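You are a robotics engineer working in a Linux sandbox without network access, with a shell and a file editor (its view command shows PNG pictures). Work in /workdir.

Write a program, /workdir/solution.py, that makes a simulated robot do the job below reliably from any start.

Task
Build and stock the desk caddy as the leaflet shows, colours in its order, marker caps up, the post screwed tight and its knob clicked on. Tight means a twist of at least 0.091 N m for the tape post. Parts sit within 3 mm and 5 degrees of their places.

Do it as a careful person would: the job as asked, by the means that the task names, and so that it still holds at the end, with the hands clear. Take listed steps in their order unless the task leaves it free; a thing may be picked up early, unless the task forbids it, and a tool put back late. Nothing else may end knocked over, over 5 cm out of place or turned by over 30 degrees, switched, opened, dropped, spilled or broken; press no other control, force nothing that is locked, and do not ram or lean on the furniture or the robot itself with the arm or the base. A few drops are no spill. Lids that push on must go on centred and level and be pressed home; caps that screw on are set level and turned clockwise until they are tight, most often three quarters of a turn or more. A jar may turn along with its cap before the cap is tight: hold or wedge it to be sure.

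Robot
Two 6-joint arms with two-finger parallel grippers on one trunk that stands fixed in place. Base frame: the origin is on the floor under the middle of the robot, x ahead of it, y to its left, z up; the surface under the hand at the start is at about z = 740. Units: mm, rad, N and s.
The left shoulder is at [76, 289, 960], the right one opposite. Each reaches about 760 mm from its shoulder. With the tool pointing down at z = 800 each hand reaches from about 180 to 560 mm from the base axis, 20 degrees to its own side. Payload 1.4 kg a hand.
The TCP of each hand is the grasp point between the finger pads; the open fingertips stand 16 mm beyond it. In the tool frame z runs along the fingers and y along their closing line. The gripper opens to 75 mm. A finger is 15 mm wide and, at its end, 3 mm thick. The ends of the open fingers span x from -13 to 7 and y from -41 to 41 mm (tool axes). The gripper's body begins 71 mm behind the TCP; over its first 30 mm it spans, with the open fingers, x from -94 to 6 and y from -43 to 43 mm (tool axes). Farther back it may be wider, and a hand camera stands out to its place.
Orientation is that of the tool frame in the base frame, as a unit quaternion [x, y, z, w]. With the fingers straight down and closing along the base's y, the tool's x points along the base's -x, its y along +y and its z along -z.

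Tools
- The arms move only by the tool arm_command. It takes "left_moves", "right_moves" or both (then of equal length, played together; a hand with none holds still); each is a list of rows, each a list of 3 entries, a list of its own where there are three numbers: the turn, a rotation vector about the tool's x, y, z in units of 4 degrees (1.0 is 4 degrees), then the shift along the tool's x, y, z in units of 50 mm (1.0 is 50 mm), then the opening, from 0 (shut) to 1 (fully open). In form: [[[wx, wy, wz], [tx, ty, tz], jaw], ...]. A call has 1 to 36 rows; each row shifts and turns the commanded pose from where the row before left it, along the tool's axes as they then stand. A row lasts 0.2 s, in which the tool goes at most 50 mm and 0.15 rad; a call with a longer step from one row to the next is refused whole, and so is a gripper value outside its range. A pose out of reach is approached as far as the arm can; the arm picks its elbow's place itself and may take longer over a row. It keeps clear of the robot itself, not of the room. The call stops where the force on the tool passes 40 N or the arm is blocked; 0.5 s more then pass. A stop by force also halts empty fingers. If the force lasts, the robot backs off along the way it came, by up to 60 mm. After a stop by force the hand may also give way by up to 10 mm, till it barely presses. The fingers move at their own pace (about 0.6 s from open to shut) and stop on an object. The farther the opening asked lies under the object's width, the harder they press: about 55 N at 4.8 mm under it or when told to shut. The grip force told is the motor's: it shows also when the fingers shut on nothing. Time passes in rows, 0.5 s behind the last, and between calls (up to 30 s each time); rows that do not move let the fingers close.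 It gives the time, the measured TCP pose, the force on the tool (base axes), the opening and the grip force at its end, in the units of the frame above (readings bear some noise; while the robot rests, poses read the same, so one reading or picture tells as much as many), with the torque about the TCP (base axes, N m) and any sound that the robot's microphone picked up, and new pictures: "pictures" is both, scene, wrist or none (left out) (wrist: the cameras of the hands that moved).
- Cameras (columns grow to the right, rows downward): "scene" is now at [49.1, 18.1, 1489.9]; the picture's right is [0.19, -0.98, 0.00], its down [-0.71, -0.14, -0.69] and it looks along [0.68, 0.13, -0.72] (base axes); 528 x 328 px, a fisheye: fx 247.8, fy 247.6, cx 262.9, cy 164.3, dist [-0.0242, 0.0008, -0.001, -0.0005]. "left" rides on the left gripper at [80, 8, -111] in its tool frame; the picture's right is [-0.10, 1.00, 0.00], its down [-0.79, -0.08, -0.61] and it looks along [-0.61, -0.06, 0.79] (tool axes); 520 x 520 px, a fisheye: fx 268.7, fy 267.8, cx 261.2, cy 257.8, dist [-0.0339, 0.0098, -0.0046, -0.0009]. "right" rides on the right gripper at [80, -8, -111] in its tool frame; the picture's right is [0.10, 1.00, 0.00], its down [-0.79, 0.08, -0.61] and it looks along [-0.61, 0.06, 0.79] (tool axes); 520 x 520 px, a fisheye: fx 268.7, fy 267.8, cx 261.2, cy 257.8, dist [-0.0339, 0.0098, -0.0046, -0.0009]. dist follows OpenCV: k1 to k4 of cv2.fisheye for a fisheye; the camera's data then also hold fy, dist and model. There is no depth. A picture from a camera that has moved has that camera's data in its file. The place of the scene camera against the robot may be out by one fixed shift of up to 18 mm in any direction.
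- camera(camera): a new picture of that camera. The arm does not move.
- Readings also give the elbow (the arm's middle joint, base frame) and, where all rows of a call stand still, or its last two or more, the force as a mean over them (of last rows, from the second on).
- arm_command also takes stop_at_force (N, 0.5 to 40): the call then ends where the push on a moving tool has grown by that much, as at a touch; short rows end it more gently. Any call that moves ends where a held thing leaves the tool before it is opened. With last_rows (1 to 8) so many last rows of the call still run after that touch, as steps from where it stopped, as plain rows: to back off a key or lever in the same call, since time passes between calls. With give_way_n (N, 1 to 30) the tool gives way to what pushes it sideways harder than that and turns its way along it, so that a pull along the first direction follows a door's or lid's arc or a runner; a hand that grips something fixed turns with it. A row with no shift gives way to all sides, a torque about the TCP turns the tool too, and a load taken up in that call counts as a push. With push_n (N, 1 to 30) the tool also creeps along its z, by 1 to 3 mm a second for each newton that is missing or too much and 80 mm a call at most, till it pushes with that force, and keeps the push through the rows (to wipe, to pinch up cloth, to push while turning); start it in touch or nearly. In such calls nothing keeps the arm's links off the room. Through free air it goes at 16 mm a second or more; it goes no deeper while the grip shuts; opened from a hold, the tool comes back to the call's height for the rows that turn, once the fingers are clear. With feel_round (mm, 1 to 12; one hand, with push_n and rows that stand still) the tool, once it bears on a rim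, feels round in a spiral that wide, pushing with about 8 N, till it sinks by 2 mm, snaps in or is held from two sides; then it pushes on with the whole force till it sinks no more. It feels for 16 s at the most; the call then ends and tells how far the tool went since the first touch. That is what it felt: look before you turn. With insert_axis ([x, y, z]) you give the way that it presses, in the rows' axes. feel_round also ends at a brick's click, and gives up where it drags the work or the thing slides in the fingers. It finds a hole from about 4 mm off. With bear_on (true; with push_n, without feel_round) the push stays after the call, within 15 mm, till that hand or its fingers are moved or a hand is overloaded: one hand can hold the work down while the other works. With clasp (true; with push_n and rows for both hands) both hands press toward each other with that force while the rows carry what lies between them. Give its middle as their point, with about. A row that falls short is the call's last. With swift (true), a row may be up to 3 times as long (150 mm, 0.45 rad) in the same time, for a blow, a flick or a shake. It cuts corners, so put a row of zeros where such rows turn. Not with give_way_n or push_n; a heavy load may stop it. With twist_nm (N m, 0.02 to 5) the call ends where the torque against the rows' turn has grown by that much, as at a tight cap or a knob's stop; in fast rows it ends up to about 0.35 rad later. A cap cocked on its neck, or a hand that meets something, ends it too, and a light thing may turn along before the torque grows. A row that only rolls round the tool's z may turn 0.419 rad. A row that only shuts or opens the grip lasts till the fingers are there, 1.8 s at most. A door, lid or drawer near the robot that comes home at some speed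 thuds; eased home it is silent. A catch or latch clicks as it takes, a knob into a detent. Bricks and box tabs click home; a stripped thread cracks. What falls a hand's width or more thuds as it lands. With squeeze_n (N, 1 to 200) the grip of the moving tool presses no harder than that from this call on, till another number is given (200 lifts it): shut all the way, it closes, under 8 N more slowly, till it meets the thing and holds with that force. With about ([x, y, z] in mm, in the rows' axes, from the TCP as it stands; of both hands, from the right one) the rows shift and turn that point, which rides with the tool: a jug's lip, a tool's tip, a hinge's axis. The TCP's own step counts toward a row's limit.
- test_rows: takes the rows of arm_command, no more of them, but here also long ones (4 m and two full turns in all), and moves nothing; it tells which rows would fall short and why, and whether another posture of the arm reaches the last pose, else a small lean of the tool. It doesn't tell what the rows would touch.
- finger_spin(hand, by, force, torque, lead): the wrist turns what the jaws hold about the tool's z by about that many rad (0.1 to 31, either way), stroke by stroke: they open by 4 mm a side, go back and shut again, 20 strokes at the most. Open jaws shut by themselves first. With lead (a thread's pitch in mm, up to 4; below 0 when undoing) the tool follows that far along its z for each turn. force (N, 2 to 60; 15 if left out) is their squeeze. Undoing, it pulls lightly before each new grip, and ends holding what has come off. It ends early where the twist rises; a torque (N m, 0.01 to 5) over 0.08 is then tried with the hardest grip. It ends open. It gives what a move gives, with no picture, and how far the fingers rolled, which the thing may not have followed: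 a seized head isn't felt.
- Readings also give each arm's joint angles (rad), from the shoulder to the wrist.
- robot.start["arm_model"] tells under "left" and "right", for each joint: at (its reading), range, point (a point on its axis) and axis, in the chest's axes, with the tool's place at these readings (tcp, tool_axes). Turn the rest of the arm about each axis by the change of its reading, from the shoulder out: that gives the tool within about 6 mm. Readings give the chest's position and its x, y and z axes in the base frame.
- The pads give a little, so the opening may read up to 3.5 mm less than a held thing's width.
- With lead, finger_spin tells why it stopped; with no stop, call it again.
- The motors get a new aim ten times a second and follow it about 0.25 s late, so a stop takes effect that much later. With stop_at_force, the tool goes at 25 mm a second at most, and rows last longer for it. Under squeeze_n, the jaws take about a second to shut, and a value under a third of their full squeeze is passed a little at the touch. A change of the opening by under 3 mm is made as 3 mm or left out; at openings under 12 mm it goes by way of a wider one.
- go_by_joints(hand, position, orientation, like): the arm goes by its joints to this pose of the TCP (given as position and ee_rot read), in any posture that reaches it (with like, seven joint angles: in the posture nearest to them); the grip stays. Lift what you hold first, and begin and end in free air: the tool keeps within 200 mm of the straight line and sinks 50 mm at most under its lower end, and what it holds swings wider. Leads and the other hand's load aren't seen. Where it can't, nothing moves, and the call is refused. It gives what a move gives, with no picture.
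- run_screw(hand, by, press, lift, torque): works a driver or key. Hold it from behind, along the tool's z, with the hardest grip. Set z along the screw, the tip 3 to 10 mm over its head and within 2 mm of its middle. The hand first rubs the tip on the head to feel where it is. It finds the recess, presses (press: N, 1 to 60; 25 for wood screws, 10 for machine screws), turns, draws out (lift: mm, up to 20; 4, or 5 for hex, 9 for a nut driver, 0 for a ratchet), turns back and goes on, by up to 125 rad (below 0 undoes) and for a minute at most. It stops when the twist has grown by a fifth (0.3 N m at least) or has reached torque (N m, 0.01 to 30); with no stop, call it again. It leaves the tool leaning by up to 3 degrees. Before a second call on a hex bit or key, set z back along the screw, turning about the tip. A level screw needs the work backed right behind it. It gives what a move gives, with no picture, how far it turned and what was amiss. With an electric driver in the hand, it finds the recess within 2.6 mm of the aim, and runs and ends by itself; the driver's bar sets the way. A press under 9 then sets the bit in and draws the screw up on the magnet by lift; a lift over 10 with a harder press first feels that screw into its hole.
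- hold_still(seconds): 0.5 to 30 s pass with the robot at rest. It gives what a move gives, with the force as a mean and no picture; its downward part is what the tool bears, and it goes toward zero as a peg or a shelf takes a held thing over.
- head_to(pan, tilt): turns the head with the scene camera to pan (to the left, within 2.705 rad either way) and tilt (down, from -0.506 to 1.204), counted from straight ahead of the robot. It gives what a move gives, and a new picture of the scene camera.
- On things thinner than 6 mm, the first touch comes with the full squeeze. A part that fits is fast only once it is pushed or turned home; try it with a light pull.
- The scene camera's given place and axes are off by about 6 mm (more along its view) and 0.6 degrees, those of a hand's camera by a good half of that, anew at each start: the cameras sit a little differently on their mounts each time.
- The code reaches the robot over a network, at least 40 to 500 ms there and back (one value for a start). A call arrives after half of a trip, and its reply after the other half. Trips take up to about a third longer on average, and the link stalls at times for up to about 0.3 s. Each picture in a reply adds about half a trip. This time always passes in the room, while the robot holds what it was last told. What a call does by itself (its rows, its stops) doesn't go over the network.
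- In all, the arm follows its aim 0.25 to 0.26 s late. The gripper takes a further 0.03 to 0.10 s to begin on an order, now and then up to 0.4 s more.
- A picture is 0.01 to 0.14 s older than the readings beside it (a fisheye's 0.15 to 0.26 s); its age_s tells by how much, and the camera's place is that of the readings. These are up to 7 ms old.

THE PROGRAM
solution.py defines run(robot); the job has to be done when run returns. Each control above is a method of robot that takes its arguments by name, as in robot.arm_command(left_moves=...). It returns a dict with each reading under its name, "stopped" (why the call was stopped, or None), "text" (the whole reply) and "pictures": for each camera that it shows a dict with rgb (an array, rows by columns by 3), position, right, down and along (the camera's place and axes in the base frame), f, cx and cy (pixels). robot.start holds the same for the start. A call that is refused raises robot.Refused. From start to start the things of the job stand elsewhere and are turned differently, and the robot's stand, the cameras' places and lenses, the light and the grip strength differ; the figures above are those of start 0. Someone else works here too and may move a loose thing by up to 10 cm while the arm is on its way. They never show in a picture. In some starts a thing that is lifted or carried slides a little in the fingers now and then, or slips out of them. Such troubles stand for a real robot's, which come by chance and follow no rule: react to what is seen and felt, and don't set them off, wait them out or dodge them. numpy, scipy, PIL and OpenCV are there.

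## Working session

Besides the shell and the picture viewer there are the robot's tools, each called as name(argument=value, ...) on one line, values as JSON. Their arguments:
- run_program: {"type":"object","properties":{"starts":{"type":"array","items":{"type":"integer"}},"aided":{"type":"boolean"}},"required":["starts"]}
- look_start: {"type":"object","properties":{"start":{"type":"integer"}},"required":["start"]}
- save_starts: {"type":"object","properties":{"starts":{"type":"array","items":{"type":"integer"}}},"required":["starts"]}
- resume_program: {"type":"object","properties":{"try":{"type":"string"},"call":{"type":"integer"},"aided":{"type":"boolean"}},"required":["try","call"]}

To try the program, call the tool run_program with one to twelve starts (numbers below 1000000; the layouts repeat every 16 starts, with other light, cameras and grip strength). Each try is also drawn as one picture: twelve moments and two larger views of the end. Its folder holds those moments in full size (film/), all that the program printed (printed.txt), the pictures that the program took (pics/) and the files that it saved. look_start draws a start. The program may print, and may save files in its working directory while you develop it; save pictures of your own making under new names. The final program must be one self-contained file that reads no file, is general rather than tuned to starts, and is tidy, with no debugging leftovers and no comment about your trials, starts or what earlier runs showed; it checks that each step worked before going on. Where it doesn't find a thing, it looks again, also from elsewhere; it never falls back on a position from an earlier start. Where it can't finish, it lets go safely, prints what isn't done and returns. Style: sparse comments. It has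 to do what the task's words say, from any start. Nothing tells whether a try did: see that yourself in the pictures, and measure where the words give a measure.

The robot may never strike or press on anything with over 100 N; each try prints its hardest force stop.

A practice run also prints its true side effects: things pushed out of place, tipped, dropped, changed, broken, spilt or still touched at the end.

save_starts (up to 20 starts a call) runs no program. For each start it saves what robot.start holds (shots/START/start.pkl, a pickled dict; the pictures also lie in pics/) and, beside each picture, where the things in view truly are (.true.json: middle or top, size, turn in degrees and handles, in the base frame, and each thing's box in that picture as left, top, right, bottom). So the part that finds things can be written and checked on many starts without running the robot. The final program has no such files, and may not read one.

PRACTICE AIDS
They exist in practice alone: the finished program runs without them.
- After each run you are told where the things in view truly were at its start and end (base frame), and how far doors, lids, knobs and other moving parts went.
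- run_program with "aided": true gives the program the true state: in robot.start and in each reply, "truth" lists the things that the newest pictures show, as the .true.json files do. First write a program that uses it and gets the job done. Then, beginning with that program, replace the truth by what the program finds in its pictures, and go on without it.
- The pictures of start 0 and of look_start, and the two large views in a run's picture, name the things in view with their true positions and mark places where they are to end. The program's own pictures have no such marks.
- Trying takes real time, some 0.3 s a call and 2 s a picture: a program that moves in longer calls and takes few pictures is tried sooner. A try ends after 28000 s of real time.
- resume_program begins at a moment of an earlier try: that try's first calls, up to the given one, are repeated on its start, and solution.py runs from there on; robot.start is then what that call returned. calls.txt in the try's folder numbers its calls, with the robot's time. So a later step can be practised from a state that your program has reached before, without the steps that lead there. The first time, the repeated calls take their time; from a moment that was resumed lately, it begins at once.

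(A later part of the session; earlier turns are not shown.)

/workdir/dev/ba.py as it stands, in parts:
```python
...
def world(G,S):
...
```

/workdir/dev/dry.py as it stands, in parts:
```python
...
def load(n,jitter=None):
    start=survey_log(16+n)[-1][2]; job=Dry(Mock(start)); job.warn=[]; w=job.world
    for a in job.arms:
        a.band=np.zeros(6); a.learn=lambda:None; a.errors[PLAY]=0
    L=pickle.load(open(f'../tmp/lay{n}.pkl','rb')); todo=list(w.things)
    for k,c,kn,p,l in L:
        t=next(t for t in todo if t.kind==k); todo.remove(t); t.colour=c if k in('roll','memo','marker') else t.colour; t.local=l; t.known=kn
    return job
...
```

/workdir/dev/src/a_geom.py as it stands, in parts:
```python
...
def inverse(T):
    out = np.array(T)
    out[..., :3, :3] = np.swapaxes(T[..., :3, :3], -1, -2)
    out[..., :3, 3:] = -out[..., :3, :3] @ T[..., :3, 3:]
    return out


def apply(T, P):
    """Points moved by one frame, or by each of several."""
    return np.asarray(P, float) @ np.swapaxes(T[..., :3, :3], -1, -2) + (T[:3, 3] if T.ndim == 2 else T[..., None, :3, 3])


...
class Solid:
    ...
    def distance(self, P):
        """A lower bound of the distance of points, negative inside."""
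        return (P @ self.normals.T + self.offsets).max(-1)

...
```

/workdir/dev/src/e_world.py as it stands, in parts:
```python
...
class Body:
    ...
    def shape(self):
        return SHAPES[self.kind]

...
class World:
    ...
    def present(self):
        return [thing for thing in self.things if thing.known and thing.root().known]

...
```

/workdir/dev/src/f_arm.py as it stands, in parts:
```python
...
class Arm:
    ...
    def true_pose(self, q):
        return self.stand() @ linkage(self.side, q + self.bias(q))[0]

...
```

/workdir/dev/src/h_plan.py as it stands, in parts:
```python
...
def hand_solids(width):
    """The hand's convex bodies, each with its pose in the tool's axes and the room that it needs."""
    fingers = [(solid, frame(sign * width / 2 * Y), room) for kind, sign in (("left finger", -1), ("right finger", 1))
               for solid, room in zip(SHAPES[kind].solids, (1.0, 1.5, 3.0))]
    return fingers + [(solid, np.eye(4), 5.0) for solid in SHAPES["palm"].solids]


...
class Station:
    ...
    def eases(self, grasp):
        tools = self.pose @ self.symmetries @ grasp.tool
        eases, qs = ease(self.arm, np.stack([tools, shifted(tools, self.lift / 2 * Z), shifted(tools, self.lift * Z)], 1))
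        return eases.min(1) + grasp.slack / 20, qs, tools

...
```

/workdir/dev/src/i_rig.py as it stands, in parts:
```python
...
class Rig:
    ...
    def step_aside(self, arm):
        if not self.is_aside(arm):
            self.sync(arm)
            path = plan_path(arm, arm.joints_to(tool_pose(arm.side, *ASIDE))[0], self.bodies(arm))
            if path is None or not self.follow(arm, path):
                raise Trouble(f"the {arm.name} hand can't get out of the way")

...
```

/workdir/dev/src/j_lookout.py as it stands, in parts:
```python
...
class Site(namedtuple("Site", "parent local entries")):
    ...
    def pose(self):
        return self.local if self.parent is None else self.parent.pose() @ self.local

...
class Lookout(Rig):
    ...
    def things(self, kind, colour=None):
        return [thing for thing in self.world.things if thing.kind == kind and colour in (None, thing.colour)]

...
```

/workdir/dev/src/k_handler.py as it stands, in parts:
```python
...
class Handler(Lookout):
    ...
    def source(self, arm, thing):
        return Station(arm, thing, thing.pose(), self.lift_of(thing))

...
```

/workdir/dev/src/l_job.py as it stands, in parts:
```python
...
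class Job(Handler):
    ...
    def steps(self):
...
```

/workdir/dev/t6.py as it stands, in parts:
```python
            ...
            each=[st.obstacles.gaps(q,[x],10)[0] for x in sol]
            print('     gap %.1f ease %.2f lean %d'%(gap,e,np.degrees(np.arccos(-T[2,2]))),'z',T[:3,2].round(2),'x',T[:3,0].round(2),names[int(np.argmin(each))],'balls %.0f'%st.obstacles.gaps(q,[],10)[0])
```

```bash
cd /workdir/dev; cat src/d_picture.py src/e_world.py
```

```text
# ---------------------------------------------------------------- pictures

# Each colour from its palest to its deepest tint, as log(red / green) and log(blue / green), and its log brightness.
COLOURS = {
    "table": ((0.12, -0.10), (0.30, -0.32), (4.2, 5.1)), "wood": ((0.04, -0.22), (0.22, -0.44), (5.1, 5.6)),
    "grey": ((-0.05, 0.04), (0.02, -0.04), (4.4, 5.5)), "cream": ((0.0, 0.0), (0.06, -0.12), (4.5, 5.6)),
    "white": ((-0.03, 0.02), (0.04, -0.07), (5.15, 5.6)), "black": ((0.0, 0.0), (0.12, -0.12), (2.0, 4.2)),
    "teal": ((-0.16, -0.04), (-0.55, -0.12), (3.8, 5.6)), "blue": ((-0.18, 0.14), (-0.6, 0.5), (3.8, 5.5)),
    "green": ((-0.18, -0.38), (-0.45, -0.9), (3.8, 5.5)), "red": ((0.55, -0.1), (1.25, -0.1), (4.0, 5.5)),
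    "purple": ((0.1, 0.14), (0.33, 0.5), (4.0, 5.6)), "orange": ((0.17, -0.38), (0.7, -1.15), (4.3, 5.6)),
    "yellow": ((0.02, -0.5), (0.25, -1.5), (4.2, 5.6)), "pink": ((0.2, 0.12), (0.6, 0.03), (4.3, 5.6)),
}


@cache
def colour_chances(colour):
    """How likely each entry of a table of all pixel values is to show a colour, or one of several."""
    if isinstance(colour, tuple):
        return np.max([colour_chances(c) for c in colour], 0)
    levels = np.log(((np.arange(40) + 0.5) / 2.5) ** 2 + 8)
    r, g, b = (a.ravel() for a in np.meshgrid(levels, levels, levels, indexing="ij"))
    tint, light = np.c_[r - g, b - g], np.max([r, g, b], 0)

    def chance(pale, deep, lights):
        way = np.subtract(deep, pale)
        nearest = pale + np.clip((tint - pale) @ way / (way @ way), 0, 1)[:, None] * way
        off = norm(tint - nearest) / (0.04 + 0.07 * norm(nearest))
        return np.exp(-0.5 * (off ** 2 + ((light - np.clip(light, *lights)) / 0.16) ** 2))
    own = chance(*COLOURS[colour])
    return (own / (own + 0.05 + chance(*COLOURS["table"]))).astype(np.float32)


class Picture:
    """One fisheye picture; its camera is a body whose pose is being estimated."""

    def __init__(self, data, camera):
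        self.camera, self.rgb = camera, np.asarray(data["rgb"])
        self.focus = np.array([data["f"], data.get("fy", data["f"])])
        self.middle = np.array([data["cx"], data["cy"]])
        self.distortion = np.array(data.get("dist", np.zeros(4)), float)
        self.smooth = cv2.GaussianBlur(self.rgb.astype(np.float32), (0, 0), 0.6)
        self.size, self.arms = np.array(self.rgb.shape[1::-1]), []
        self.aim()

    def aim(self, pose=None):
        self.pose = self.camera.pose() if pose is None else pose
        self.eye = self.pose[:3, 3]

    def stretch(self, angle):
        t = np.minimum(angle * angle, 1.7)
        k = self.distortion
        return 1 + t * (k[0] + t * (k[1] + t * (k[2] + t * k[3])))

    def project(self, P):
        Q = (P - self.eye) @ self.pose[:3, :3]
        r = np.maximum(np.hypot(Q[..., 0], Q[..., 1]), 1e-9)
        angle = np.arctan2(r, Q[..., 2])
        return Q[..., :2] * (angle * self.stretch(angle) / r)[..., None] * self.focus + self.middle

    def rays(self, uv):
        m = (uv - self.middle) / self.focus
        angle = norm(m)
        for _ in range(6):
            angle = norm(m) / self.stretch(angle)
        return np.concatenate([unit(m) * np.sin(angle)[..., None], np.cos(angle)[..., None]], -1) @ self.pose[:3, :3].T

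    def flow(self, P):
        """Pixels of points, and how they shift with a small motion of the points about the origin."""
        uv = self.project(P)
        G = np.stack([self.project(P + 0.01 * e) - uv for e in (X, Y, Z)], -1) / 0.01
        return uv, np.concatenate([G, np.cross(P[:, None], G)], -1)

    def covers(self, uv):
        return np.all((uv > 4) & (uv < self.size - 5), -1) & (norm(uv - self.middle) < 262)

    def index(self, uv):
        u, v = np.moveaxis(np.clip(uv + 0.5, 0, self.size - 1).astype(np.int32), -1, 0)
        return v, u

    @cached_property
    def ridges(self):
        """For eight directions, how well each pixel looks like an edge across that direction."""
        image = cv2.GaussianBlur(np.log(self.smooth + 20), (0, 0), 0.9)
        gx, gy = cv2.Sobel(image, -1, 1, 0, scale=1 / 8), cv2.Sobel(image, -1, 0, 1, scale=1 / 8)
        xx, xy, yy = (cv2.transform(a * b, np.ones((1, 3))) for a, b in ((gx, gx), (gx, gy), (gy, gy)))
        strength = [np.minimum(np.sqrt(np.abs(c * c * xx + 2 * c * s * xy + s * s * yy)) / 0.14, 1)
                    for c, s, _ in spokes(16)[:8].astype(np.float32)]
        return np.array([cv2.GaussianBlur(strength[i] - strength[i - 4], (0, 0), 0.9) for i in range(8)])

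    @cached_property
    def palette(self):
        """Each pixel's place in the table of all pixel values."""
        r, g, b = np.moveaxis(np.minimum(np.sqrt(self.smooth) * 2.5, 39).astype(np.int32), -1, 0)
        return (r * 40 + g) * 40 + b

    def likeness(self, colour, uv):
        return colour_chances(colour)[self.palette[self.index(uv)]]

    def colour_at(self, uv):
        return self.smooth[self.index(uv)]

    def ridge_at(self, uv, normals):
        sector = np.round(np.arctan2(normals[..., 1], normals[..., 0]) * 8 / np.pi).astype(int) % 8
        return self.ridges[(sector,) + self.index(uv)]

    def edges_near(self, uv, normals, reach):
        """For each point the offset of the best edge along its normal, and a weight."""
        steps = np.arange(-np.ceil(reach.max()) - 1, np.ceil(reach.max()) + 1.01, 0.5)
        across = 0
        for aside in (-1, 0, 1):
            at = (uv[:, None] + steps[:, None] * normals[:, None] + aside * (normals[:, None, ::-1] * (1, -1))).astype(np.float32)
            across = across + cv2.remap(self.smooth, at[..., 0], at[..., 1], cv2.INTER_LINEAR, borderMode=cv2.BORDER_REPLICATE) / 3
        slope = norm(across[:, 2:] - across[:, :-2])
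        contrast = slope[:, 1:-1] / (across[:, 2:-2].mean(-1) + 25)
        peak = (slope[:, 1:-1] >= slope[:, :-2]) & (slope[:, 1:-1] > slope[:, 2:]) & (np.abs(steps[2:-2]) <= reach[:, None])
        merit = peak * np.minimum(contrast, 0.25) * np.exp(-0.5 * (steps[2:-2] / (0.6 * reach[:, None])) ** 2)
        i, j = np.arange(len(uv)), merit.argmax(1)
        a, b, c = slope[i, j], slope[i, j + 1], slope[i, j + 2]
        weight = np.clip((contrast[i, j] - 0.03) / 0.1, 0, 1) * peak[i, j]
        return (steps[j + 2] + 0.25 * (a - c) / np.minimum(a - 2 * b + c, -1e-6)) * (weight > 0), weight
# ---------------------------------------------------------------- the estimate of all poses


def loose(xy, z, tilt, yaw):
    """The spread of a pose, in mm and degrees."""
    return np.array([xy, xy, z, tilt * DEG, tilt * DEG, yaw * DEG])


Match = namedtuple("Match", "edges colour share count fits")


class Body:
    """Something with a pose relative to its parent (the room, if there is none)."""

    def __init__(self, world, kind, colour=None, parent=None, local=None, spread=None):
        self.world, self.kind, self.colour = world, kind, colour
        self.parent, self.local = parent, np.eye(4) if local is None else local
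        self.at = None if spread is None else world.enrol(self, spread)
        self.known, self.misses, self.match, self.site = local is not None, 0, None, None

    def __str__(self):
        return f"{self.colour} {self.kind}" if self.kind in ("roll", "memo", "marker") else self.kind

    @property
    def shape(self):
        return SHAPES[self.kind]

    def pose(self):
        return self.local if self.parent is None else self.parent.pose() @ self.local

    def centre(self):
        return apply(self.pose(), self.shape.centre)

    def jacobian(self):
        """How the body moves about the origin with each figure of the estimate."""
        J = np.zeros((6, len(self.world.covariance))) if self.parent is None else self.parent.jacobian()
        if self.at is not None:
            J[:, self.at] += adjoint(frame(self.pose()[:3, 3], None if self.parent is None else self.parent.pose()[:3, :3]))
        return J

    def nudge(self, d):
        self.local = frame(self.local[:3, 3] + d[:3], rot(d[3:], 1.0) @ self.local[:3, :3])

    def put(self, parent, local, spread):
        self.parent, self.local, self.known, self.misses = parent, local, True, 0
        self.world.forget(self.at, 0.0, spread)

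    def loosen(self, spread, about=None):
        """Allows for a motion against the parent, about the body's origin or about a point in the parent's axes."""
        root = adjoint(frame(np.zeros(3) if about is None else about - self.local[:3, 3])) * spread
        self.world.covariance[self.at, self.at] += root @ root.T

    def root(self):
        return self.parent.root() if isinstance(self.parent, Body) else self

    def family(self):
        return [self] + [b for child in self.world.things if child.parent is self for b in child.family()]


class Outline:
    """The edges and colour spots of a body that one picture should show."""

    def __init__(self, body, picture, pose=None):
        self.body, pose = body, body.pose() if pose is None else pose
        eye = apply(inverse(pose), picture.eye)
        points, directions = body.shape.contour(eye)
        stride = max(1, int(norm(eye - body.shape.centre) / 300))
        self.points, self.directions, self.spots = points[::stride], directions[::stride], body.shape.facing_spots(eye)

    def measure(self, picture, pose=None):
        pose = self.body.pose() if pose is None else pose
        W = apply(pose, self.points)
        self.uv, self.flow = picture.flow(W)
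        along = picture.project(W + 0.5 * self.directions @ pose[:3, :3].T) - self.uv
        self.normals = unit(along)[:, ::-1] * (-1, 1)
        self.length = np.minimum(2.5 * norm(along), 1)
        self.rows = np.einsum("ni,nij->nj", self.normals, self.flow)
        self.spot_uv, self.spot_flow = picture.flow(apply(pose, self.spots))
        return self

    def judge(self, picture):
        self.measure(picture)
        offsets, weights = picture.edges_near(self.uv, self.normals, np.full(len(self.uv), 2.0))
        edges = np.average((np.abs(offsets) < 0.9) & (weights > 0.25), weights=self.length + 1e-6)
        colour = picture.likeness(self.body.colour, self.spot_uv).mean() if len(self.spots) >= 3 else 0.5
        return Match(edges, colour, self.share, len(self.points), edges + 0.25 * colour > 0.48)


def climb(picture, outlines, covariance, rng):
    """The small motion, within a spread, that lays outlines best on the picture; and how well edges and colours agree."""
    values, vectors = np.linalg.eigh(covariance)
    root = vectors * np.sqrt(np.maximum(values, 0))
    uv, flow, normals = (np.concatenate([getattr(o, name) for o in outlines]) for name in ("uv", "flow", "normals"))
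    some = rng.permutation(len(uv))[:260]
    uv, flow, normals = uv[some], flow[some] @ root, normals[some]
    spots = [(o.body.colour, o.spot_uv, o.spot_flow @ root) for o in outlines if len(o.spots)]
    count = sum(len(s[1]) for s in spots) + 1e-9

    def evidence(z):
        edges = picture.ridge_at(uv + (z @ flow.reshape(-1, 6).T).reshape(len(z), -1, 2), normals)
        colour = sum(picture.likeness(c, p + (z @ f.reshape(-1, 6).T).reshape(len(z), -1, 2)).sum(1) for c, p, f in spots)
        return edges.mean(1), np.zeros(len(z)) + colour / count

    def merit(z):
        return np.dot((1, 0.4), evidence(z)) - 0.003 * (z * z).sum(1)

    gains, axes = np.linalg.eigh(np.einsum("nij,nik->jk", flow, flow) / len(flow))
    pixels = np.sqrt(np.maximum(gains, 1e-9))
    z = 1.3 * rng.normal(size=(int(np.clip(30 * np.prod(1 + pixels / 2), 100, 6000)), 6))
    z[0] = 0
    z = z[np.argsort(-merit(z))[:4 + len(z) // 250]]
    for step in np.geomspace(2.5, 0.35, 14):
        tries = z[:, None] + (rng.normal(size=(len(z), 14, 6)) * np.minimum(step / pixels, 0.5) * 0.7) @ axes.T
        tries[:, 0] = z
        merits = merit(tries.reshape(-1, 6)).reshape(len(z), -1)
        z = tries[np.arange(len(z)), merits.argmax(1)]
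    z = z[merits.max(1).argmax()]
    return (root @ z, *np.ravel(evidence(z[None])))


class World:
    """A Kalman filter over the errors of the arms and cameras and the poses of all things, fed by edges."""

    def __init__(self):
        self.covariance, self.members = np.zeros((0, 0)), []
        self.things, self.arms = [], []
        self.rng = np.random.default_rng(0)

    def enrol(self, member, spread):
        at = slice(len(self.covariance), len(self.covariance) + len(spread))
        self.covariance = block_diag(self.covariance, np.diag(np.square(spread)))
        self.members.append(member)
        return at

    def forget(self, at, kept, spread):
        self.covariance[at] *= np.reshape(kept, (-1, 1))
        self.covariance[:, at] *= kept
        self.covariance[at, at] += np.diag(np.square(spread))

    def shift(self, change):
        for member in self.members:
            member.nudge(change[member.at])

    def add(self, kind, colour, parent=None, local=None, spread=loose(1, 1, 1, 1)):
        self.things.append(Body(self, kind, colour, parent, local, spread))
        return self.things[-1]

    def present(self):
        return [thing for thing in self.things if thing.known and thing.root().known]

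    def blockers(self, picture, without=()):
        """All convex bodies that can hide something: their owner, the body, its pose and a margin."""
        out = [(thing, solid, pose, 0.4) for thing in self.present() if thing not in without
               for pose in [thing.pose()] for solid in thing.shape.solids]
        return out + picture.arms

    def visible(self, picture, W, owners, blockers):
        seen = picture.covers(picture.project(W))
        sight, distance = unit(W - picture.eye), norm(W - picture.eye)
        for owner, solid, pose, grow in blockers:
            to = apply(pose, solid.centre) - picture.eye
            reach = solid.radius + 2 * grow
            cone = np.sqrt(to @ to - reach ** 2) if to @ to > reach ** 2 else -np.inf
            near = np.flatnonzero(seen & (sight @ to > cone) & (distance > norm(to) - reach))
            if len(near):
                back = inverse(pose)
                margin = np.where(owners[near] == id(owner), -0.3, grow)[:, None]
                seen[near] &= ~solid.hides(apply(back, picture.eye), apply(back, W[near]), margin)
        return seen

    def outlines(self, picture, bodies, blockers=None):
        """What should be seen of some bodies."""
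        outlines = [Outline(body, picture) for body in bodies]
        if not outlines:
            return []
        sets = [apply(o.body.pose(), np.r_[o.points, o.spots]) for o in outlines]
        owners = np.concatenate([np.full(len(P), id(o.body)) for P, o in zip(sets, outlines)])
        seen = self.visible(picture, np.concatenate(sets), owners, self.blockers(picture) if blockers is None else blockers)
        for o, keep in zip(outlines, np.split(seen, np.cumsum([len(P) for P in sets]))):
            n = len(o.points)
            o.share = keep[:n].sum() / max(n, 1)
            o.points, o.directions, o.spots = o.points[keep[:n]], o.directions[keep[:n]], o.spots[keep[n:]]
        return [o.measure(picture) for o in outlines if len(o.points) >= 6]

    def relative(self, picture, outlines):
        camera = picture.camera.jacobian()
        return np.concatenate([o.body.jacobian() - camera for o in outlines])

    def blur(self, outlines, reference):
        """How many pixels each outline may be off against a camera or another body."""
        J = reference.jacobian()
        S = [o.body.jacobian() - J for o in outlines]
        return np.array([np.sqrt(abs(np.mean(((o.rows @ (s @ self.covariance @ s.T)) * o.rows).sum(1)))) for o, s in zip(outlines, S)])

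    def rough_fit(self, picture, outlines):
        """Lays outlines on the picture as one rigid group with the first; returns the change of the estimate."""
        S = self.relative(picture, outlines[:1])
        spread = S @ self.covariance @ S.T
        move = climb(picture, outlines, spread, self.rng)[0]
        change = self.covariance @ S.T @ np.linalg.lstsq(spread, move, rcond=1e-14)[0]
        self.shift(change)
        picture.aim()
        return change

    def fine_fit(self, picture, outlines, change, reaches):
        """Fits outlines to their nearest edges; returns the change of the estimate and its new covariance."""
        S = self.relative(picture, outlines)
        cross = self.covariance @ S.T
        about = [adjoint(frame(apply(o.body.pose(), o.points.mean(0)))) * np.r_[[1] * 3, [0.5 / o.body.shape.radius] * 3]
                 * norm(o.body.centre() - picture.eye) / 2000 for o in outlines]
        slack = block_diag(*[a @ a.T for a in about])
        total = S @ cross + slack
        splits = np.cumsum([len(o.points) for o in outlines])[:-1]
        for reach in reaches:
            uv, normals = np.concatenate([o.measure(picture).uv for o in outlines]), np.concatenate([o.normals for o in outlines])
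            found = picture.edges_near(uv, normals, np.full(len(uv), reach))
            offsets, weights = (np.split(a, splits) for a in found)
            step = np.zeros((len(outlines), 6))
            for _ in range(3):
                A, b = [], []
                for o, d, w, s in zip(outlines, offsets, weights, step):
                    w = 3.0 * w * o.length / (1 + ((d - o.rows @ s) / (0.3 * reach)) ** 2) ** 2
                    A.append(o.rows.T @ (o.rows * w[:, None]))
                    b.append(o.rows.T @ (w * d))
                A = block_diag(*A)
                gain = np.linalg.inv(np.eye(len(A)) + A @ total)
                pull = gain @ (np.concatenate(b) + A @ S @ change)
                step = (total @ pull - S @ change).reshape(-1, 6)
            self.shift(cross @ pull - change)
            change = cross @ pull
            picture.aim()
        covariance = self.covariance - cross @ gain @ A @ cross.T
        return change, (covariance + covariance.T) / 2

    def fit(self, picture, outlines, rough):
        """Takes in what a picture tells of those outlines that it bears out."""
        bodies, change = [o.body for o in outlines], np.zeros(len(self.covariance))
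        if rough:
            change = self.rough_fit(picture, outlines)
            outlines = self.outlines(picture, bodies)
        good, reaches = outlines, (3.5, 2.5, 2, 2)
        while good:
            change, covariance = self.fine_fit(picture, good, change, reaches)
            for o in outlines:
                o.body.match = o.judge(picture)
            kept = [o for o in good if o.body.match.fits]
            if len(kept) == len(good):
                self.covariance = covariance
                return
            good, reaches = kept, (2.5, 2)
        self.shift(-change)
        picture.aim()

    def look(self, picture):
        """Updates the estimate from a picture; each thing's match then tells how well it was seen there."""
        fingers = [finger for arm in self.arms if arm.camera is picture.camera and not arm.held and arm.width > 25 for finger in arm.fingers]
        for body in self.things + fingers:
            body.match = None
        picture.arms = [entry for arm in self.arms for entry in arm.blockers(picture)]
        waiting = self.present() + fingers
        outlines = self.outlines(picture, waiting)
        while outlines:
            blur = self.blur(outlines, picture.camera)
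            first = np.argmax([np.sqrt(len(o.points)) / max(b, 1) for o, b in zip(outlines, blur)])
            outlines.insert(0, outlines.pop(first))
            carrier = outlines[0].body.root().parent
            close = self.blur(outlines, outlines[0].body) < (2.5 if blur[first] > 1.2 else 1.2)
            group = [o for o, near in zip(outlines, close) if near and o.body.root().parent is carrier]
            self.fit(picture, group, blur[first] > 1.2)
            waiting = [o.body for o in outlines if o not in group]
            outlines = self.outlines(picture, waiting)
```

```bash
cd /workdir/dev; cat src/g_search.py; cat dry.py; cat dry16.sh; cat d1.py
```

```text
# ---------------------------------------------------------------- finding things

WORK_AREA = ((130, -640), (800, 640))


class Search:
    """Finds things and tells them apart in a set of pictures of an unchanged room."""

    def __init__(self, world, pictures):
        self.world, self.pictures, self.rng = world, pictures, world.rng
        for picture in pictures:
            outlines = world.outlines(picture, world.present())
            if outlines:
                root = adjoint(frame(picture.eye)) * loose(4, 4, 0.5, 0.5)
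                picture.aim(inverse(motion(climb(picture, outlines, root @ root.T, self.rng)[0])) @ picture.pose)

    @staticmethod
    def unclaimed(picture, blockers):
        """The pixels that no known thing covers."""
        mask = np.zeros(picture.rgb.shape[:2], np.uint8)
        for _, solid, pose, _ in blockers:
            P = apply(pose, solid.points)
            if ((P - picture.eye) @ picture.pose[:3, 2]).min() > 0:
                cv2.fillConvexPoly(mask, cv2.convexHull(picture.project(P).round().astype(np.int32)), 1)
        return cv2.dilate(mask, np.ones((3, 3))) == 0

    def guesses(self, thing, picture, rest, turns, area):
        """The most promising poses of a resting thing with all that it carries, by its colours and upper edges."""
        free = self.unclaimed(picture, self.world.blockers(picture, thing.family()))
        parts = [(body, rest @ inverse(thing.pose()) @ body.pose()) for body in thing.family()]
        spots = [(body.colour, apply(T, s[:, 0]), s[:, 1] @ T[:3, :3].T) for body, T in parts
                 for s in [self.rng.permutation(body.shape.spots)[:24 // len(parts) + 3]]]
        edges = self.rng.permutation(np.concatenate([apply(T, body.shape.upper_edges(T[2, :3])) for body, T in parts]))[:48]
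        hue = colour_chances(tuple(c for body, _ in parts for c in np.atleast_1d(body.colour).tolist()))[picture.palette] * free
        places = grid(*(np.arange(a, b, thing.shape.step) for a, b in zip(*area)), [0])
        uv = picture.project(places + apply(rest, thing.shape.centre)[2] * Z)
        places = places[picture.covers(uv) & (cv2.dilate(cv2.blur(hue, (5, 5)), np.ones((21, 21)))[picture.index(uv)] > 0.15)]
        scores = np.zeros((len(turns), len(places)))
        for score, R in zip(scores, spin(2, turns)):
            seen, total = 0, 0
            for colour, points, normals in spots:
                P = places[:, None] + points @ R.T
                facing = ((picture.eye - P) * (normals @ R.T)).sum(-1) > 0.25 * norm(picture.eye - P)
                uv = picture.project(P)
                use = facing & picture.covers(uv) & free[picture.index(uv)]
                score += (picture.likeness(colour, uv) * use).sum(1)
                seen, total = seen + use.sum(1), total + facing.sum(1)
            score /= 0.7 * seen + 0.3 * total + 1
            score[score < 0.2] = 0
            uv, on = (picture.project(places[score > 0, None] + edges[:, i] @ R.T) for i in (0, 1))
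            use = picture.covers(uv) & free[picture.index(uv)]
            ridge = (picture.ridge_at(uv, (on - uv)[..., ::-1] * (-1, 1)) * use).sum(1) / (0.6 * use.sum(1) + 0.4 * len(edges))
            score[score > 0] = (score[score > 0] + 0.3) * (ridge + 0.04)
        enough = max(0.05, 0.3 * scores.max(initial=0))
        for _ in range(8):
            if scores.max(initial=0) > enough:
                i, j = np.unravel_index(scores.argmax(), scores.shape)
                scores[np.ix_(np.abs(wrap(turns - turns[i])) < 0.4, norm(places - places[j]) < 20)] = 0
                yield flat(*places[j], turns[i]) @ rest

    def merit(self, thing, pose, picture, spreads):
        """How well a thing explains a picture near a pose, the share of it that shows, and the best pose there."""
        family, before, value, share = thing.family(), (thing.parent, thing.local), 0.0, 0.0
        thing.parent, thing.local = None, pose
        for spread in spreads:
            outlines = self.world.outlines(picture, family)
            if outlines:
                root = adjoint(frame(thing.centre())) * spread
                move, edges, colour = climb(picture, outlines, root @ root.T, self.rng)
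                centre = thing.centre() + move[:3] + np.cross(move[3:], thing.centre())
                thing.local = turned(shifted(thing.local, centre - thing.centre()), move[3:], centre)
                value, share = edges * (0.4 + 0.6 * colour), min(1.0, max(o.share for o in outlines) / 0.8)
        pose, (thing.parent, thing.local) = thing.local, before
        return value, share, pose

    def support(self, thing, pose):
        """How well all pictures bear out a pose."""
        values, shares, _ = zip(*(self.merit(thing, pose, picture, [loose(1.5, 0.5, 0, 1.5)]) for picture in self.pictures))
        return np.average(values, weights=np.square(shares) + 1e-9) * np.sqrt(max(shares))

    def overlaps(self, thing, pose):
        P = apply(pose, thing.shape.centre + 0.7 * (thing.shape.skin - thing.shape.centre))
        return any(solid.distance(apply(inverse(other.pose()), P)).min() < -1 for other in self.world.present()
                   if other not in thing.family() for solid in other.shape.solids)

    def find(self, things, rests, area=WORK_AREA, poses=(), enough=0.15):
        """Looks for things of one kind that rest on the table within an area, given by two corners, or have one of some poses."""
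        thing, found, rated = things[0], [], []
        for body in things:
            body.known = False
        thing.known = True
        for picture, (rest, turns) in product(self.pictures, rests):
            for guess in self.guesses(thing, picture, rest, turns, area):
                spread = loose(thing.shape.step, 0, 0, 7 * (len(turns) > 1))
                value, share, pose = self.merit(thing, guess, picture, [spread, 0.4 * spread])
                found.append((value * np.sqrt(share), pose))
        for value, pose in sorted(found, key=lambda f: -f[0]):
            P = apply(pose, thing.shape.points)
            same = any(norm(apply(T, thing.shape.points) - P).max() < 6 for _, T in rated)
            if value > 0.6 * enough and len(rated) < 4 + 3 * len(things) and not same and not self.overlaps(thing, pose):
                rated.append((self.support(thing, pose), pose))
        rated += [(self.support(thing, pose), pose) for pose in poses if not self.overlaps(thing, pose)]
        thing.known, self.last = False, []
        for value, pose in sorted(rated, key=lambda f: -f[0]):
            missing = [body for body in things if not body.known]
            if missing and not self.overlaps(missing[0], pose): self.last.append(value)
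            if missing and value > enough and not self.overlaps(missing[0], pose):
                missing[0].put(None, pose, loose(8, 0.15, 0.1, 5))

    def choose(self, thing, locals_):
        """Gives a thing that one of several poses on its parent which the pictures bear out best."""
        parent = np.eye(4) if thing.parent is None else thing.parent.pose()
        values = [self.support(thing, parent @ local) for local in locals_]
        self.last = values
        thing.local = locals_[int(np.argmax(values))]

    def name_colours(self, things, colours):
        """Shares out colours among things of one kind."""
        votes = np.full((len(things), len(colours)), 0.5)
        for picture in self.pictures:
            for o in self.world.outlines(picture, things):
                votes[things.index(o.body)] += [picture.likeness(colour, o.spot_uv).sum() for colour in colours]
        self.last = votes
        odds = np.log(votes / votes.sum(1, keepdims=True))
        for thing, i in zip(things, max(permutations(range(len(colours)), len(things)), key=lambda p: odds[range(len(p)), p].sum())):
            thing.colour = colours[i]
from lib import *
import lib,traceback
lib.record=lambda *a:None
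class Mock:
    class Refused(Exception): pass
    def __init__(s,start):
        s.start=start; s.T={n:read_pose(start,n) for n in('left','right')}; s.w={'left':75.,'right':75.}; s.grip=10; s.rows=0; s.calls=0; s.hits=[]
    def reply(s):
        r={'stopped':None,'heard':'snap'}; s.calls+=1
        for n in s.T:
            r[n+'_position']=s.T[n][:3,3]; r[n+'_ee_rot']=Rotation.from_matrix(s.T[n][:3,:3]).as_quat(); r[n+'_gripper_width']=s.w[n]
            r[n+'_force']=r[n+'_wrist_torque']=(0,0,0.6); r[n+'_grip_force']=0
        return r
    def go_by_joints(s,hand,position,orientation):
        s.T[hand]=frame(position,Rotation.from_quat(orientation).as_matrix()); return s.reply()
    def arm_command(s,**k):
        for n in s.T:
            for w,t,j in k.get(n+'_moves',[]):
                s.T[n]=s.T[n]@frame(np.array(t)*50,rot(np.array(w)*4*DEG,1.0)); s.w[n]=j*75 if j else s.grip; s.rows+=1
        return s.reply()
class Dry(Job):
    def look(s,arm=None): pass
    def sight(s,*a,**k): pass
    def check_seat(s,*a): pass
    def shut_on(s,arm,thing,grasp): s.robot.grip=grasp.width-1; super().shut_on(arm,thing,grasp)
    def follow(s,arm,qs,free=True,newtons=0):
        e=ease(arm,arm.true_pose(np.array(qs)))[0].min()
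        if e<-0.16: note('UNREACH',e,traceback.extract_stack()[-3].name); s.warn.append('U%.2f'%e)
        return super().follow(arm,qs,free,0)
def load(n,jitter=None):
    start=survey_log(16+n)[-1][2]; job=Dry(Mock(start)); job.warn=[]; w=job.world
    for a in job.arms:
        a.band=np.zeros(6); a.learn=lambda:None; a.errors[PLAY]=0
    L=pickle.load(open(f'../tmp/lay{n}.pkl','rb')); todo=list(w.things)
    for k,c,kn,p,l in L:
        t=next(t for t in todo if t.kind==k); todo.remove(t); t.colour=c if k in('roll','memo','marker') else t.colour; t.local=l; t.known=kn
    return job
def run(n,verbose=False,shake=None):
    job=load(n); out=[]; t0=time.time(); LOG['f']=sys.stdout if verbose else None
    if shake: shake(job)
    plan=job.plan
    def logged(*a,**k):
        p=plan(*a,**k); out.append('%s%s%.1f/%d%s'%(p.thing.kind[:2],p.arm.name[0].upper(),p.score,np.degrees(np.arccos(-p.grasp.tool[2,2])),'*'*bool(p.stopover))); return p
    job.plan=logged
    for arm in job.arms: job.step_aside(arm)
    for step in job.steps():
        try:
            job.install(step)
            if step.kind=='post':
                a,g,t=best_arc(job.arms,job.things('post')[0]); out.append('arc%s%d/%d'%(a.name[0].upper(),len(t)*5-5,np.degrees(np.arccos(-g.tool[2,2])))); job.screw_tight()
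        except Trouble as e:
            out.append('!!%s!!'%str(e).replace('no hand can bring the','NO').replace("can't be had the right way",'LOOP')); t=next(t for t in job.things(step.kind,step.colour) if t not in job.placed or step.kind=='post')
            for a in job.arms:
                a.held=None; a.command=job.robot.T[a.name]=tool_pose(a.side,*ASIDE); a.read(job.robot.reply())
            t.put(job.base,step.site.local,np.zeros(6)); job.placed.append(t)
    print(n,'%.0fs'%(time.time()-t0),*[o for i,o in enumerate(out) if ('a' in sys.argv or o[0] in '!a' or '*' in o or float(o[3:].split('/')[0])<1.05) and '-3' not in o],*job.warn,flush=True)
if __name__=='__main__':
    os.chdir('/workdir/dev')
    for n in sys.argv[1:]:
        if n.isdigit(): run(int(n),'v' in sys.argv)
export OMP_NUM_THREADS=1; cd /workdir/dev; (timeout 570 python dry.py $1 0 1 2 3 4 5 6 15 > ../tmp/o1 2>&1 &  timeout 570 python dry.py $1 7 8 9 10 11 12 13 14 > ../tmp/o2 2>&1; wait); cat ../tmp/o1 ../tmp/o2 | cut -c1-400
from dry import *
for n in map(int,sys.argv[2:]):
    job=load(n); kind=sys.argv[1]
    for a in job.arms: job.step_aside(a)
    for st in job.steps():
        t=next(t for t in job.things(st.kind,st.colour) if t not in job.placed)
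        if kind in str(t): break
        t.put(job.base,st.site.local,np.zeros(6)); job.placed.append(t)
    print(n,t,t.pose()[:3,3],t.pose()[:3,2],'site',st.site.pose()[:3,3],np.degrees(yaw_of(job.base.pose())).round())
    for a in job.arms:
        for name,S in (('src',job.source(a,t)),('dst',job.target(a,t,st.site))):
            G=GRASPS[t.kind]; f=lambda gs:sorted({int(round(np.degrees(np.arctan2(g.tool[0,2]+g.tool[1,2],-g.tool[2,2])))) for g in gs})
            print('  ',a.name,name,'hope',len([g for g in G if S.hope(g)>0]),'ok',f([g for g in G if S.reach(g)]))
```

```bash
cd /workdir/dev; cat > d3.py <<'E'
from dry import *
def why(S,q,solids):
    arm=S.arm; tool=arm.true_pose(q); out=[]
    balls=arm.balls(q[None])[0]; d=S.obstacles.tree.query(balls)[0]-BALL_RADIUS-5
    if d.min()<0: out.append('ball%d:%.0f'%(d.argmin(),d.min()))
    d=balls[:,2]-TABLE-BALL_RADIUS-5
    if d.min()<0: out.append('ballT%d:%.0f'%(d.argmin(),d.min()))
    for k,(solid,local,room) in enumerate(solids):
        P=tool@local; z=apply(P,solid.points)[:,2].min()-TABLE-room
        if z<0: out.append('s%dT:%.1f'%(k,z))
        for t in arm.world.present():
            g=solid.distance(apply(inverse(P)@t.pose(),t.shape.skin)).min()-room
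            if g<0: out.append('s%d/%s:%.1f'%(k,t.kind[:8],g))
    return out
for n in map(int,sys.argv[2:]):
    job=load(n); kind=sys.argv[1]
    for a in job.arms: job.step_aside(a)
    for st in job.steps():
        t=next(t for t in job.things(st.kind,st.colour) if t not in job.placed)
        if kind in str(t): break
        t.put(job.base,st.site.local,np.zeros(6)); job.placed.append(t)
    print(n,t,t.pose()[:3,3],t.pose()[:3,2])
    for a in job.arms:
        S=job.source(a,t)
        for g in GRASPS[t.kind]:
            e,qs,tools=S.eases(g)
            for i in np.flatnonzero(e>0)[:3]:
                print('  ',a.name,g.tool[:3,3],'lean %.0f'%np.degrees(np.arccos(-tools[i][2,2])),'ease %.2f'%e[i],*why(S,qs[i,0],hand_solids(g.opening)))
E
python d3.py purple 4 | head -12; python d3.py black 6 | head; python d3.py white 8 | head;  python d3.py knob 11 | head
```

```text
4 purple roll [ 721.78 -228.16  740.  ] [0. 0. 1.]
   right [-5.36  0.   16.  ] lean 50 ease 0.79 s0T:-0.0 s3T:-0.0 s8T:-5.0
   right [-5.36  0.   16.  ] lean 50 ease 0.75 s0T:-0.0 s3T:-0.0 s8T:-5.0 s8/roll:-10.5 s9/roll:-1.8
   right [-5.36  0.   16.  ] lean 50 ease 0.37 s0T:-0.0 s3T:-0.0 s8T:-5.0 s8/roll:-10.9 s9/roll:-2.7
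   right [-4.95  0.   16.45] lean 45 ease 0.20 s0T:-0.2 s3T:-0.2
   right [-4.95  0.   16.45] lean 45 ease 0.17 s0T:-0.2 s3T:-0.2 s8/roll:-2.7
6 black roll [ 659.47 -218.75  740.  ] [0. 0. 1.]
   right [-5.36  0.   16.  ] lean 50 ease 1.00 ball11:-35 s0T:-0.0 s3T:-0.0 s4/leaflet:-2.6 s5/leaflet:-5.6 s7/marker:-4.5 s8T:-5.0 s8/marker r:-16.8 s8/marker:-5.6 s9/marker r:-13.9 s9/marker:-15.0
   right [-5.36  0.   16.  ] lean 50 ease 1.00 ball11:-25 s0T:-0.0 s3T:-0.0 s5/leaflet:-5.3 s8T:-5.0 s8/marker r:-16.3 s8/marker:-2.3 s9/marker r:-7.4
   right [-5.36  0.   16.  ] lean 50 ease 1.00 ball11:-7 s0T:-0.0 s3T:-0.0 s8T:-5.0
   right [-4.5   0.   16.86] lean 40 ease 1.00 ball11:-48 s0T:-0.4 s3T:-0.4 s4/leaflet:-2.6 s5/leaflet:-5.5 s8/marker r:-9.6 s8/marker:-9.3 s9/marker:-14.5
   right [-4.5   0.   16.86] lean 40 ease 1.00 ball11:-36 s0T:-0.4 s3T:-0.4 s5/leaflet:-3.5 s8/marker r:-10.8 s8/marker:-3.3
   right [-4.5   0.   16.86] lean 40 ease 1.00 ball11:-19 s0T:-0.4 s3T:-0.4 s5/leaflet:-8.3
   right [-3.5   0.   17.56] lean 30 ease 0.21 ball11:-25 s0T:-0.4 s3T:-0.4 s5/leaflet:-5.4 s8/marker:-15.0 s9/marker:-15.4
   right [-3.5   0.   17.56] lean 30 ease 0.21 ball11:-21 s0T:-0.4 s3T:-0.4 s5/leaflet:-1.1 s8/marker:-5.3
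   right [-3.5   0.   17.56] lean 30 ease 0.02 ball11:-13 s0T:-0.4 s3T:-0.4 s5/leaflet:-3.6
8 white roll [ 685.76 -253.9   740.  ] [0. 0. 1.]
   right [-5.36  0.   16.  ] lean 50 ease 1.00 s0T:-0.0 s3T:-0.0 s8T:-5.0
   right [-5.36  0.   16.  ] lean 50 ease 1.00 s0T:-0.0 s3T:-0.0 s8T:-5.0
   right [-5.36  0.   16.  ] lean 50 ease 1.00 s0T:-0.0 s3T:-0.0 s8T:-5.0
   right [-4.5   0.   16.86] lean 40 ease 0.85 s0T:-0.4 s3T:-0.4
   right [-4.5   0.   16.86] lean 40 ease 0.79 s0T:-0.4 s3T:-0.4
   right [-4.5   0.   16.86] lean 40 ease 0.43 s0T:-0.4 s3T:-0.4
   right [-4.95  0.   16.45] lean 45 ease 1.00 s0T:-0.2 s3T:-0.2
   right [-4.95  0.   16.45] lean 45 ease 1.00 s0T:-0.2 s3T:-0.2
   right [-4.95  0.   16.45] lean 45 ease 1.00 s0T:-0.2 s3T:-0.2
11 knob [ 676.47 -449.28  740.  ] [0. 0. 1.]
   right [-5.36  0.   16.  ] lean 50 ease 1.00 ball11:-4 s0T:-0.0 s3T:-0.0 s8T:-5.0
   right [-5.36  0.   16.  ] lean 50 ease 1.00 s0T:-0.0 s3T:-0.0 s8T:-5.0
   right [-5.36  0.   16.  ] lean 50 ease 0.33 s0T:-0.0 s3T:-0.0 s8T:-5.0
   right [-4.5   0.   16.86] lean 40 ease 0.51 ball11:-5 s0T:-0.4 s3T:-0.4
   right [-4.5   0.   16.86] lean 40 ease 0.11 s0T:-0.4 s3T:-0.4
   right [-4.5   0.   16.86] lean 40 ease 0.00 ball11:-29 s0T:-0.4 s3T:-0.4 s8/marker r:-9.2 s8/marker:-3.7
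   right [-4.95  0.   16.45] lean 45 ease 1.00 ball11:-6 s0T:-0.2 s3T:-0.2
   right [-4.95  0.   16.45] lean 45 ease 0.68 s0T:-0.2 s3T:-0.2
   right [-4.95  0.   16.45] lean 45 ease 0.55 ball11:-38 s0T:-0.2 s3T:-0.2 s8/marker r:-16.3 s8/marker:-6.9 s9/marker r:-0.4
```

```bash
cd /workdir/dev; python d3.py post 7 8 | cut -c1-170 | awk 'NR%3==1' | head -40; python d3.py plate 7 | head
```

```text
7 post [ 607.18 -427.06  753.2 ] [ 0.77 -0.64  0.  ]
   right [-0.  0. 17.] lean 90 ease 0.39 ball5:-43 ballT11:-93 s3T:-21.1 s4T:-38.5 s5T:-40.5 s6T:-36.1 s6/marker r:-13.2 s7T:-12.4 s7/marker r:-32.7 s7/marker:-10.0 s7/ma
   right [-1.22  0.   17.11] lean 87 ease 1.00 ball5:-51 ballT11:-86 s3T:-20.2 s4T:-35.4 s5T:-37.7 s6T:-33.0 s6/marker r:-11.8 s7T:-8.6 s7/marker r:-33.6 s7/marker:-13.3 
   right [-2.39  0.   17.42] lean 85 ease 0.84 ball4:-34 ballT11:-78 s3T:-19.4 s4T:-32.4 s5T:-35.0 s6T:-30.0 s6/marker r:-1.9 s7T:-5.3 s7/marker r:-16.5 s7/marker:-2.3 s8
   right [-3.5   0.   17.94] lean 76 ease 0.64 ball4:-47 ballT11:-30 s3T:-16.9 s4T:-18.7 s5T:-20.8 s6T:-15.9 s8T:-29.4 s8/marker r:-9.0 s9T:-8.4 s9/marker r:-15.6 s9/mark
   right [-4.5   0.   18.64] lean 52 ease 1.00 ball11:-30 s3T:-5.2 s7/marker:-4.1 s8T:-8.6 s8/marker r:-19.9 s8/marker:-0.0 s8/marker:-2.2 s9/marker r:-15.1 s9/marker:-16
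   right [-5.36  0.   19.5 ] lean 40 ease 1.00 ball11:-21 s8/marker r:-8.8 s8/marker:-3.0 s9/marker:-12.2
   right [-6.06  0.   20.5 ] lean 41 ease 1.00 s0T:-11.2
   right [-6.58  0.   21.61] lean 48 ease 1.00 s0T:-15.0 s1T:-1.8
   right [-6.89  0.   22.78] lean 75 ease 0.49 ballT11:-44 s0T:-17.3 s1T:-20.7 s2T:-23.7 s6T:-17.3
   right [ 6.58  0.   21.61] lean 90 ease 0.02 ball5:-48 ballT11:-105 s3T:-20.6 s4T:-38.5 s5T:-41.0 s6T:-35.8 s7T:-23.0 s7/knob:-33.6 s8T:-13.8 s9T:-3.8 s10T:-9.8
   right [ 4.5   0.   18.64] lean 80 ease 0.31 ballT11:-84 s2/marker r:-3.4 s2/marker:-2.3 s3T:-20.5 s4T:-37.9 s5T:-48.0 s6T:-42.0 s6/marker r:-16.3 s6/marker:-16.5 s7T:-
   right [ 2.39  0.   17.42] lean 85 ease 0.12 ball5:-13 ballT11:-100 s3T:-23.2 s4T:-45.9 s5T:-57.1 s6T:-51.6 s6/marker r:-16.5 s7T:-26.3 s7/marker r:-34.4 s7/marker:-28.
   right [ 1.22  0.   17.11] lean 87 ease 0.20 ball5:-36 ballT11:-108 s3T:-24.3 s4T:-49.6 s5T:-60.9 s6T:-55.7 s6/marker r:-16.5 s7T:-30.7 s7/marker r:-34.6 s7/marker:-28.
   right [-0.  0. 31.] lean 90 ease 0.54 ball5:-51 ballT11:-116 s3T:-25.2 s4T:-52.8 s5T:-64.1 s6T:-59.1 s7T:-34.9 s7/marker r:-33.6 s7/marker:-10.7 s7/marker:-33.3 s7/mar
   right [-1.22  0.   31.11] lean 93 ease 0.51 ball5:-46 ballT11:-124 s3T:-25.9 s4T:-55.6 s5T:-67.3 s6T:-62.9 s7T:-44.0 s7/marker r:-29.3 s7/marker:-8.5 s7/marker:-10.2 s
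   right [-2.39  0.   31.42] lean 95 ease 0.13 ball4:-27 ballT11:-130 s3T:-26.3 s4T:-57.8 s5T:-69.6 s6T:-65.7 s7T:-52.3 s7/marker r:-6.9 s8T:-8.5 s8/marker r:-2.1 s9T:-17
   right [-3.5   0.   31.94] lean 90 ease 0.04 ball4:-47 ballT11:-105 s3T:-20.6 s4T:-38.5 s5T:-41.0 s6T:-35.8 s7T:-23.0 s7/leaflet:-16.4 s8T:-13.8 s8/marker r:-12.8 s9T:-
   right [-4.5   0.   32.64] lean 63 ease 0.25 ball11:-25 s3T:-15.0 s4T:-6.5 s5T:-0.5 s8T:-15.5 s8/marker r:-18.0 s8/marker:-10.9 s8/marker:-4.7 s9/marker r:-15.1 s9/mark
   right [-5.36  0.   33.5 ] lean 42 ease 0.59 ball11:-44 s3T:-5.5 s8/marker r:-11.9 s8/marker:-13.3 s8/marker:-5.2 s9/marker:-15.5
   right [-6.06  0.   34.5 ] lean 30 ease 0.25 ball11:-3 s8/marker:-19.5 s9/marker:-11.7
   right [-6.58  0.   35.61] lean 36 ease 0.58 s0T:-10.9
   right [-6.89  0.   36.78] lean 61 ease 0.14 s0T:-16.9 s1T:-8.2 s2T:-4.0
   right [ 6.89  0.   36.78] lean 90 ease 0.30 ball4:-39 ballT11:-105 s3T:-20.6 s4T:-38.5 s5T:-41.0 s6T:-35.8 s7T:-23.0 s8T:-13.8 s9T:-3.8 s10T:-9.8
   right [ 6.06  0.   34.5 ] lean 77 ease 0.42 ball11:-36 ballT11:-69 s3T:-17.5 s4T:-29.8 s5T:-37.8 s6T:-31.5 s6/marker r:-8.6 s7T:-8.1 s7/knob:-7.4 s10T:-2.1 s10/marker 
   right [ 3.5   0.   31.94] lean 83 ease 0.34 ball5:-3 ballT11:-92 s3T:-21.9 s4T:-42.0 s5T:-52.7 s6T:-47.0 s6/marker r:-16.5 s7T:-21.7 s7/marker r:-34.0 s7/marker:-13.1 
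   right [ 2.39  0.   31.42] lean 90 ease 0.24 ball5:-49 ballT11:-105 s0T:-20.6 s1T:-38.5 s2T:-41.0 s6T:-35.8 s6/marker r:-0.8 s7T:-23.0 s7/marker r:-34.3 s7/marker:-31.7
   right [ 1.22  0.   31.11] lean 90 ease 0.18 ball5:-45 ballT11:-105 s3T:-20.6 s4T:-38.5 s5T:-41.0 s6T:-35.8 s6/marker r:-2.8 s7T:-23.0 s7/marker r:-33.5 s7/marker:-30.4
   right [-0.  0. 45.] lean 90 ease 0.76 ball5:-51 ballT11:-105 s3T:-20.6 s4T:-38.5 s5T:-41.0 s6T:-35.8 s7T:-23.0 s7/marker r:-34.0 s7/marker:-9.5 s7/marker:-33.6 s7/mark
   right [-1.22  0.   45.11] lean 90 ease 1.00 ball5:-39 ballT11:-105 s3T:-20.6 s4T:-38.5 s5T:-41.0 s6T:-35.8 s7T:-23.0 s7/marker r:-25.0 s7/marker:-7.0 s8T:-13.8 s9T:-3.
   right [-2.39  0.   45.42] lean 90 ease 0.66 ball4:-40 ballT11:-105 s3T:-20.6 s4T:-38.5 s5T:-41.0 s6T:-35.8 s7T:-23.0 s7/marker r:-0.7 s8T:-13.8 s8/marker r:-2.4 s9T:-3
   right [-3.5   0.   45.94] lean 76 ease 0.75 ball4:-31 ballT11:-32 s3T:-16.9 s4T:-18.7 s5T:-20.8 s6T:-15.9 s8T:-29.4 s8/marker r:-21.0 s8/marker:-8.0 s9T:-8.4 s9/marker
   right [-4.5   0.   46.64] lean 52 ease 1.00 ball11:-49 s3T:-5.2 s8T:-8.6 s8/marker r:-16.5 s8/marker:-19.7 s9/marker r:-15.6 s9/marker:-14.9
   right [-5.36  0.   47.5 ] lean 40 ease 1.00 ball11:-19 s8/marker r:-9.4 s8/marker:-20.2 s9/marker:-11.7
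   right [-6.06  0.   48.5 ] lean 41 ease 1.00 s0T:-11.2 s8/marker:-0.4
   right [-6.58  0.   49.61] lean 48 ease 0.71 s0T:-15.0 s1T:-1.8
   right [ 6.89  0.   50.78] lean 90 ease 0.28 ball4:-44 ballT11:-105 s3T:-20.6 s4T:-38.5 s5T:-41.0 s6T:-35.8 s7T:-23.0 s8T:-13.8 s9T:-3.8 s10T:-9.8
   right [ 6.06  0.   48.5 ] lean 77 ease 0.41 ball11:-37 ballT11:-69 s3T:-17.5 s4T:-29.8 s5T:-37.8 s6T:-31.5 s7T:-8.1 s7/knob:-6.4 s10T:-2.1
   right [ 4.5   0.   46.64] lean 80 ease 0.71 ballT11:-84 s3T:-20.5 s4T:-37.9 s5T:-48.0 s6T:-42.0 s6/marker r:-16.5 s6/marker:-0.8 s7T:-17.0 s7/marker r:-8.5 s10T:-13.7 
   right [ 2.39  0.   45.42] lean 85 ease 0.49 ball5:-31 ballT11:-100 s3T:-23.2 s4T:-45.9 s5T:-57.1 s6T:-51.6 s7T:-26.3 s7/marker r:-34.1 s7/marker:-27.1 s10T:-24.8 s10/m
7 plate [636.39 334.34 739.92] [0. 0. 1.]
```

```bash
cd /workdir/dev; cat d2.py; python d2.py 3 7 8 6
```

```text
from dry import *
# top view of a layout
def top(n,k=0.8):
    job=load(n); im=np.full((int(640*k),int(1300*k),3),255,np.uint8); f=lambda P:np.c_[(650-P[:,1])*k,(760-P[:,0])*k].round().astype(np.int32)
    for t in job.world.present():
        for s in t.shape.solids: cv2.polylines(im,[cv2.convexHull(f(apply(t.pose(),s.points)))],True,(0,0,0) if t.kind in('base','leaflet') or 'rack' in t.kind else (200,0,0))
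        if t.kind in('roll','memo','post','knob','plate'): cv2.putText(im,str(t)[:6],tuple(f(t.centre()[None])[0]),0,0.4,(0,0,255))
    for side in(1,-1):
        for r in (520,560,600,640): cv2.circle(im,tuple(f(shoulder(side)[None])[0]),int(r*k),(190,220,190))
    cv2.putText(im,str(n),(5,20),0,0.7,(0,0,0),2); return im
save(tile([top(int(n),0.6) for n in sys.argv[1:]],2),'../tmp/a.png')
```

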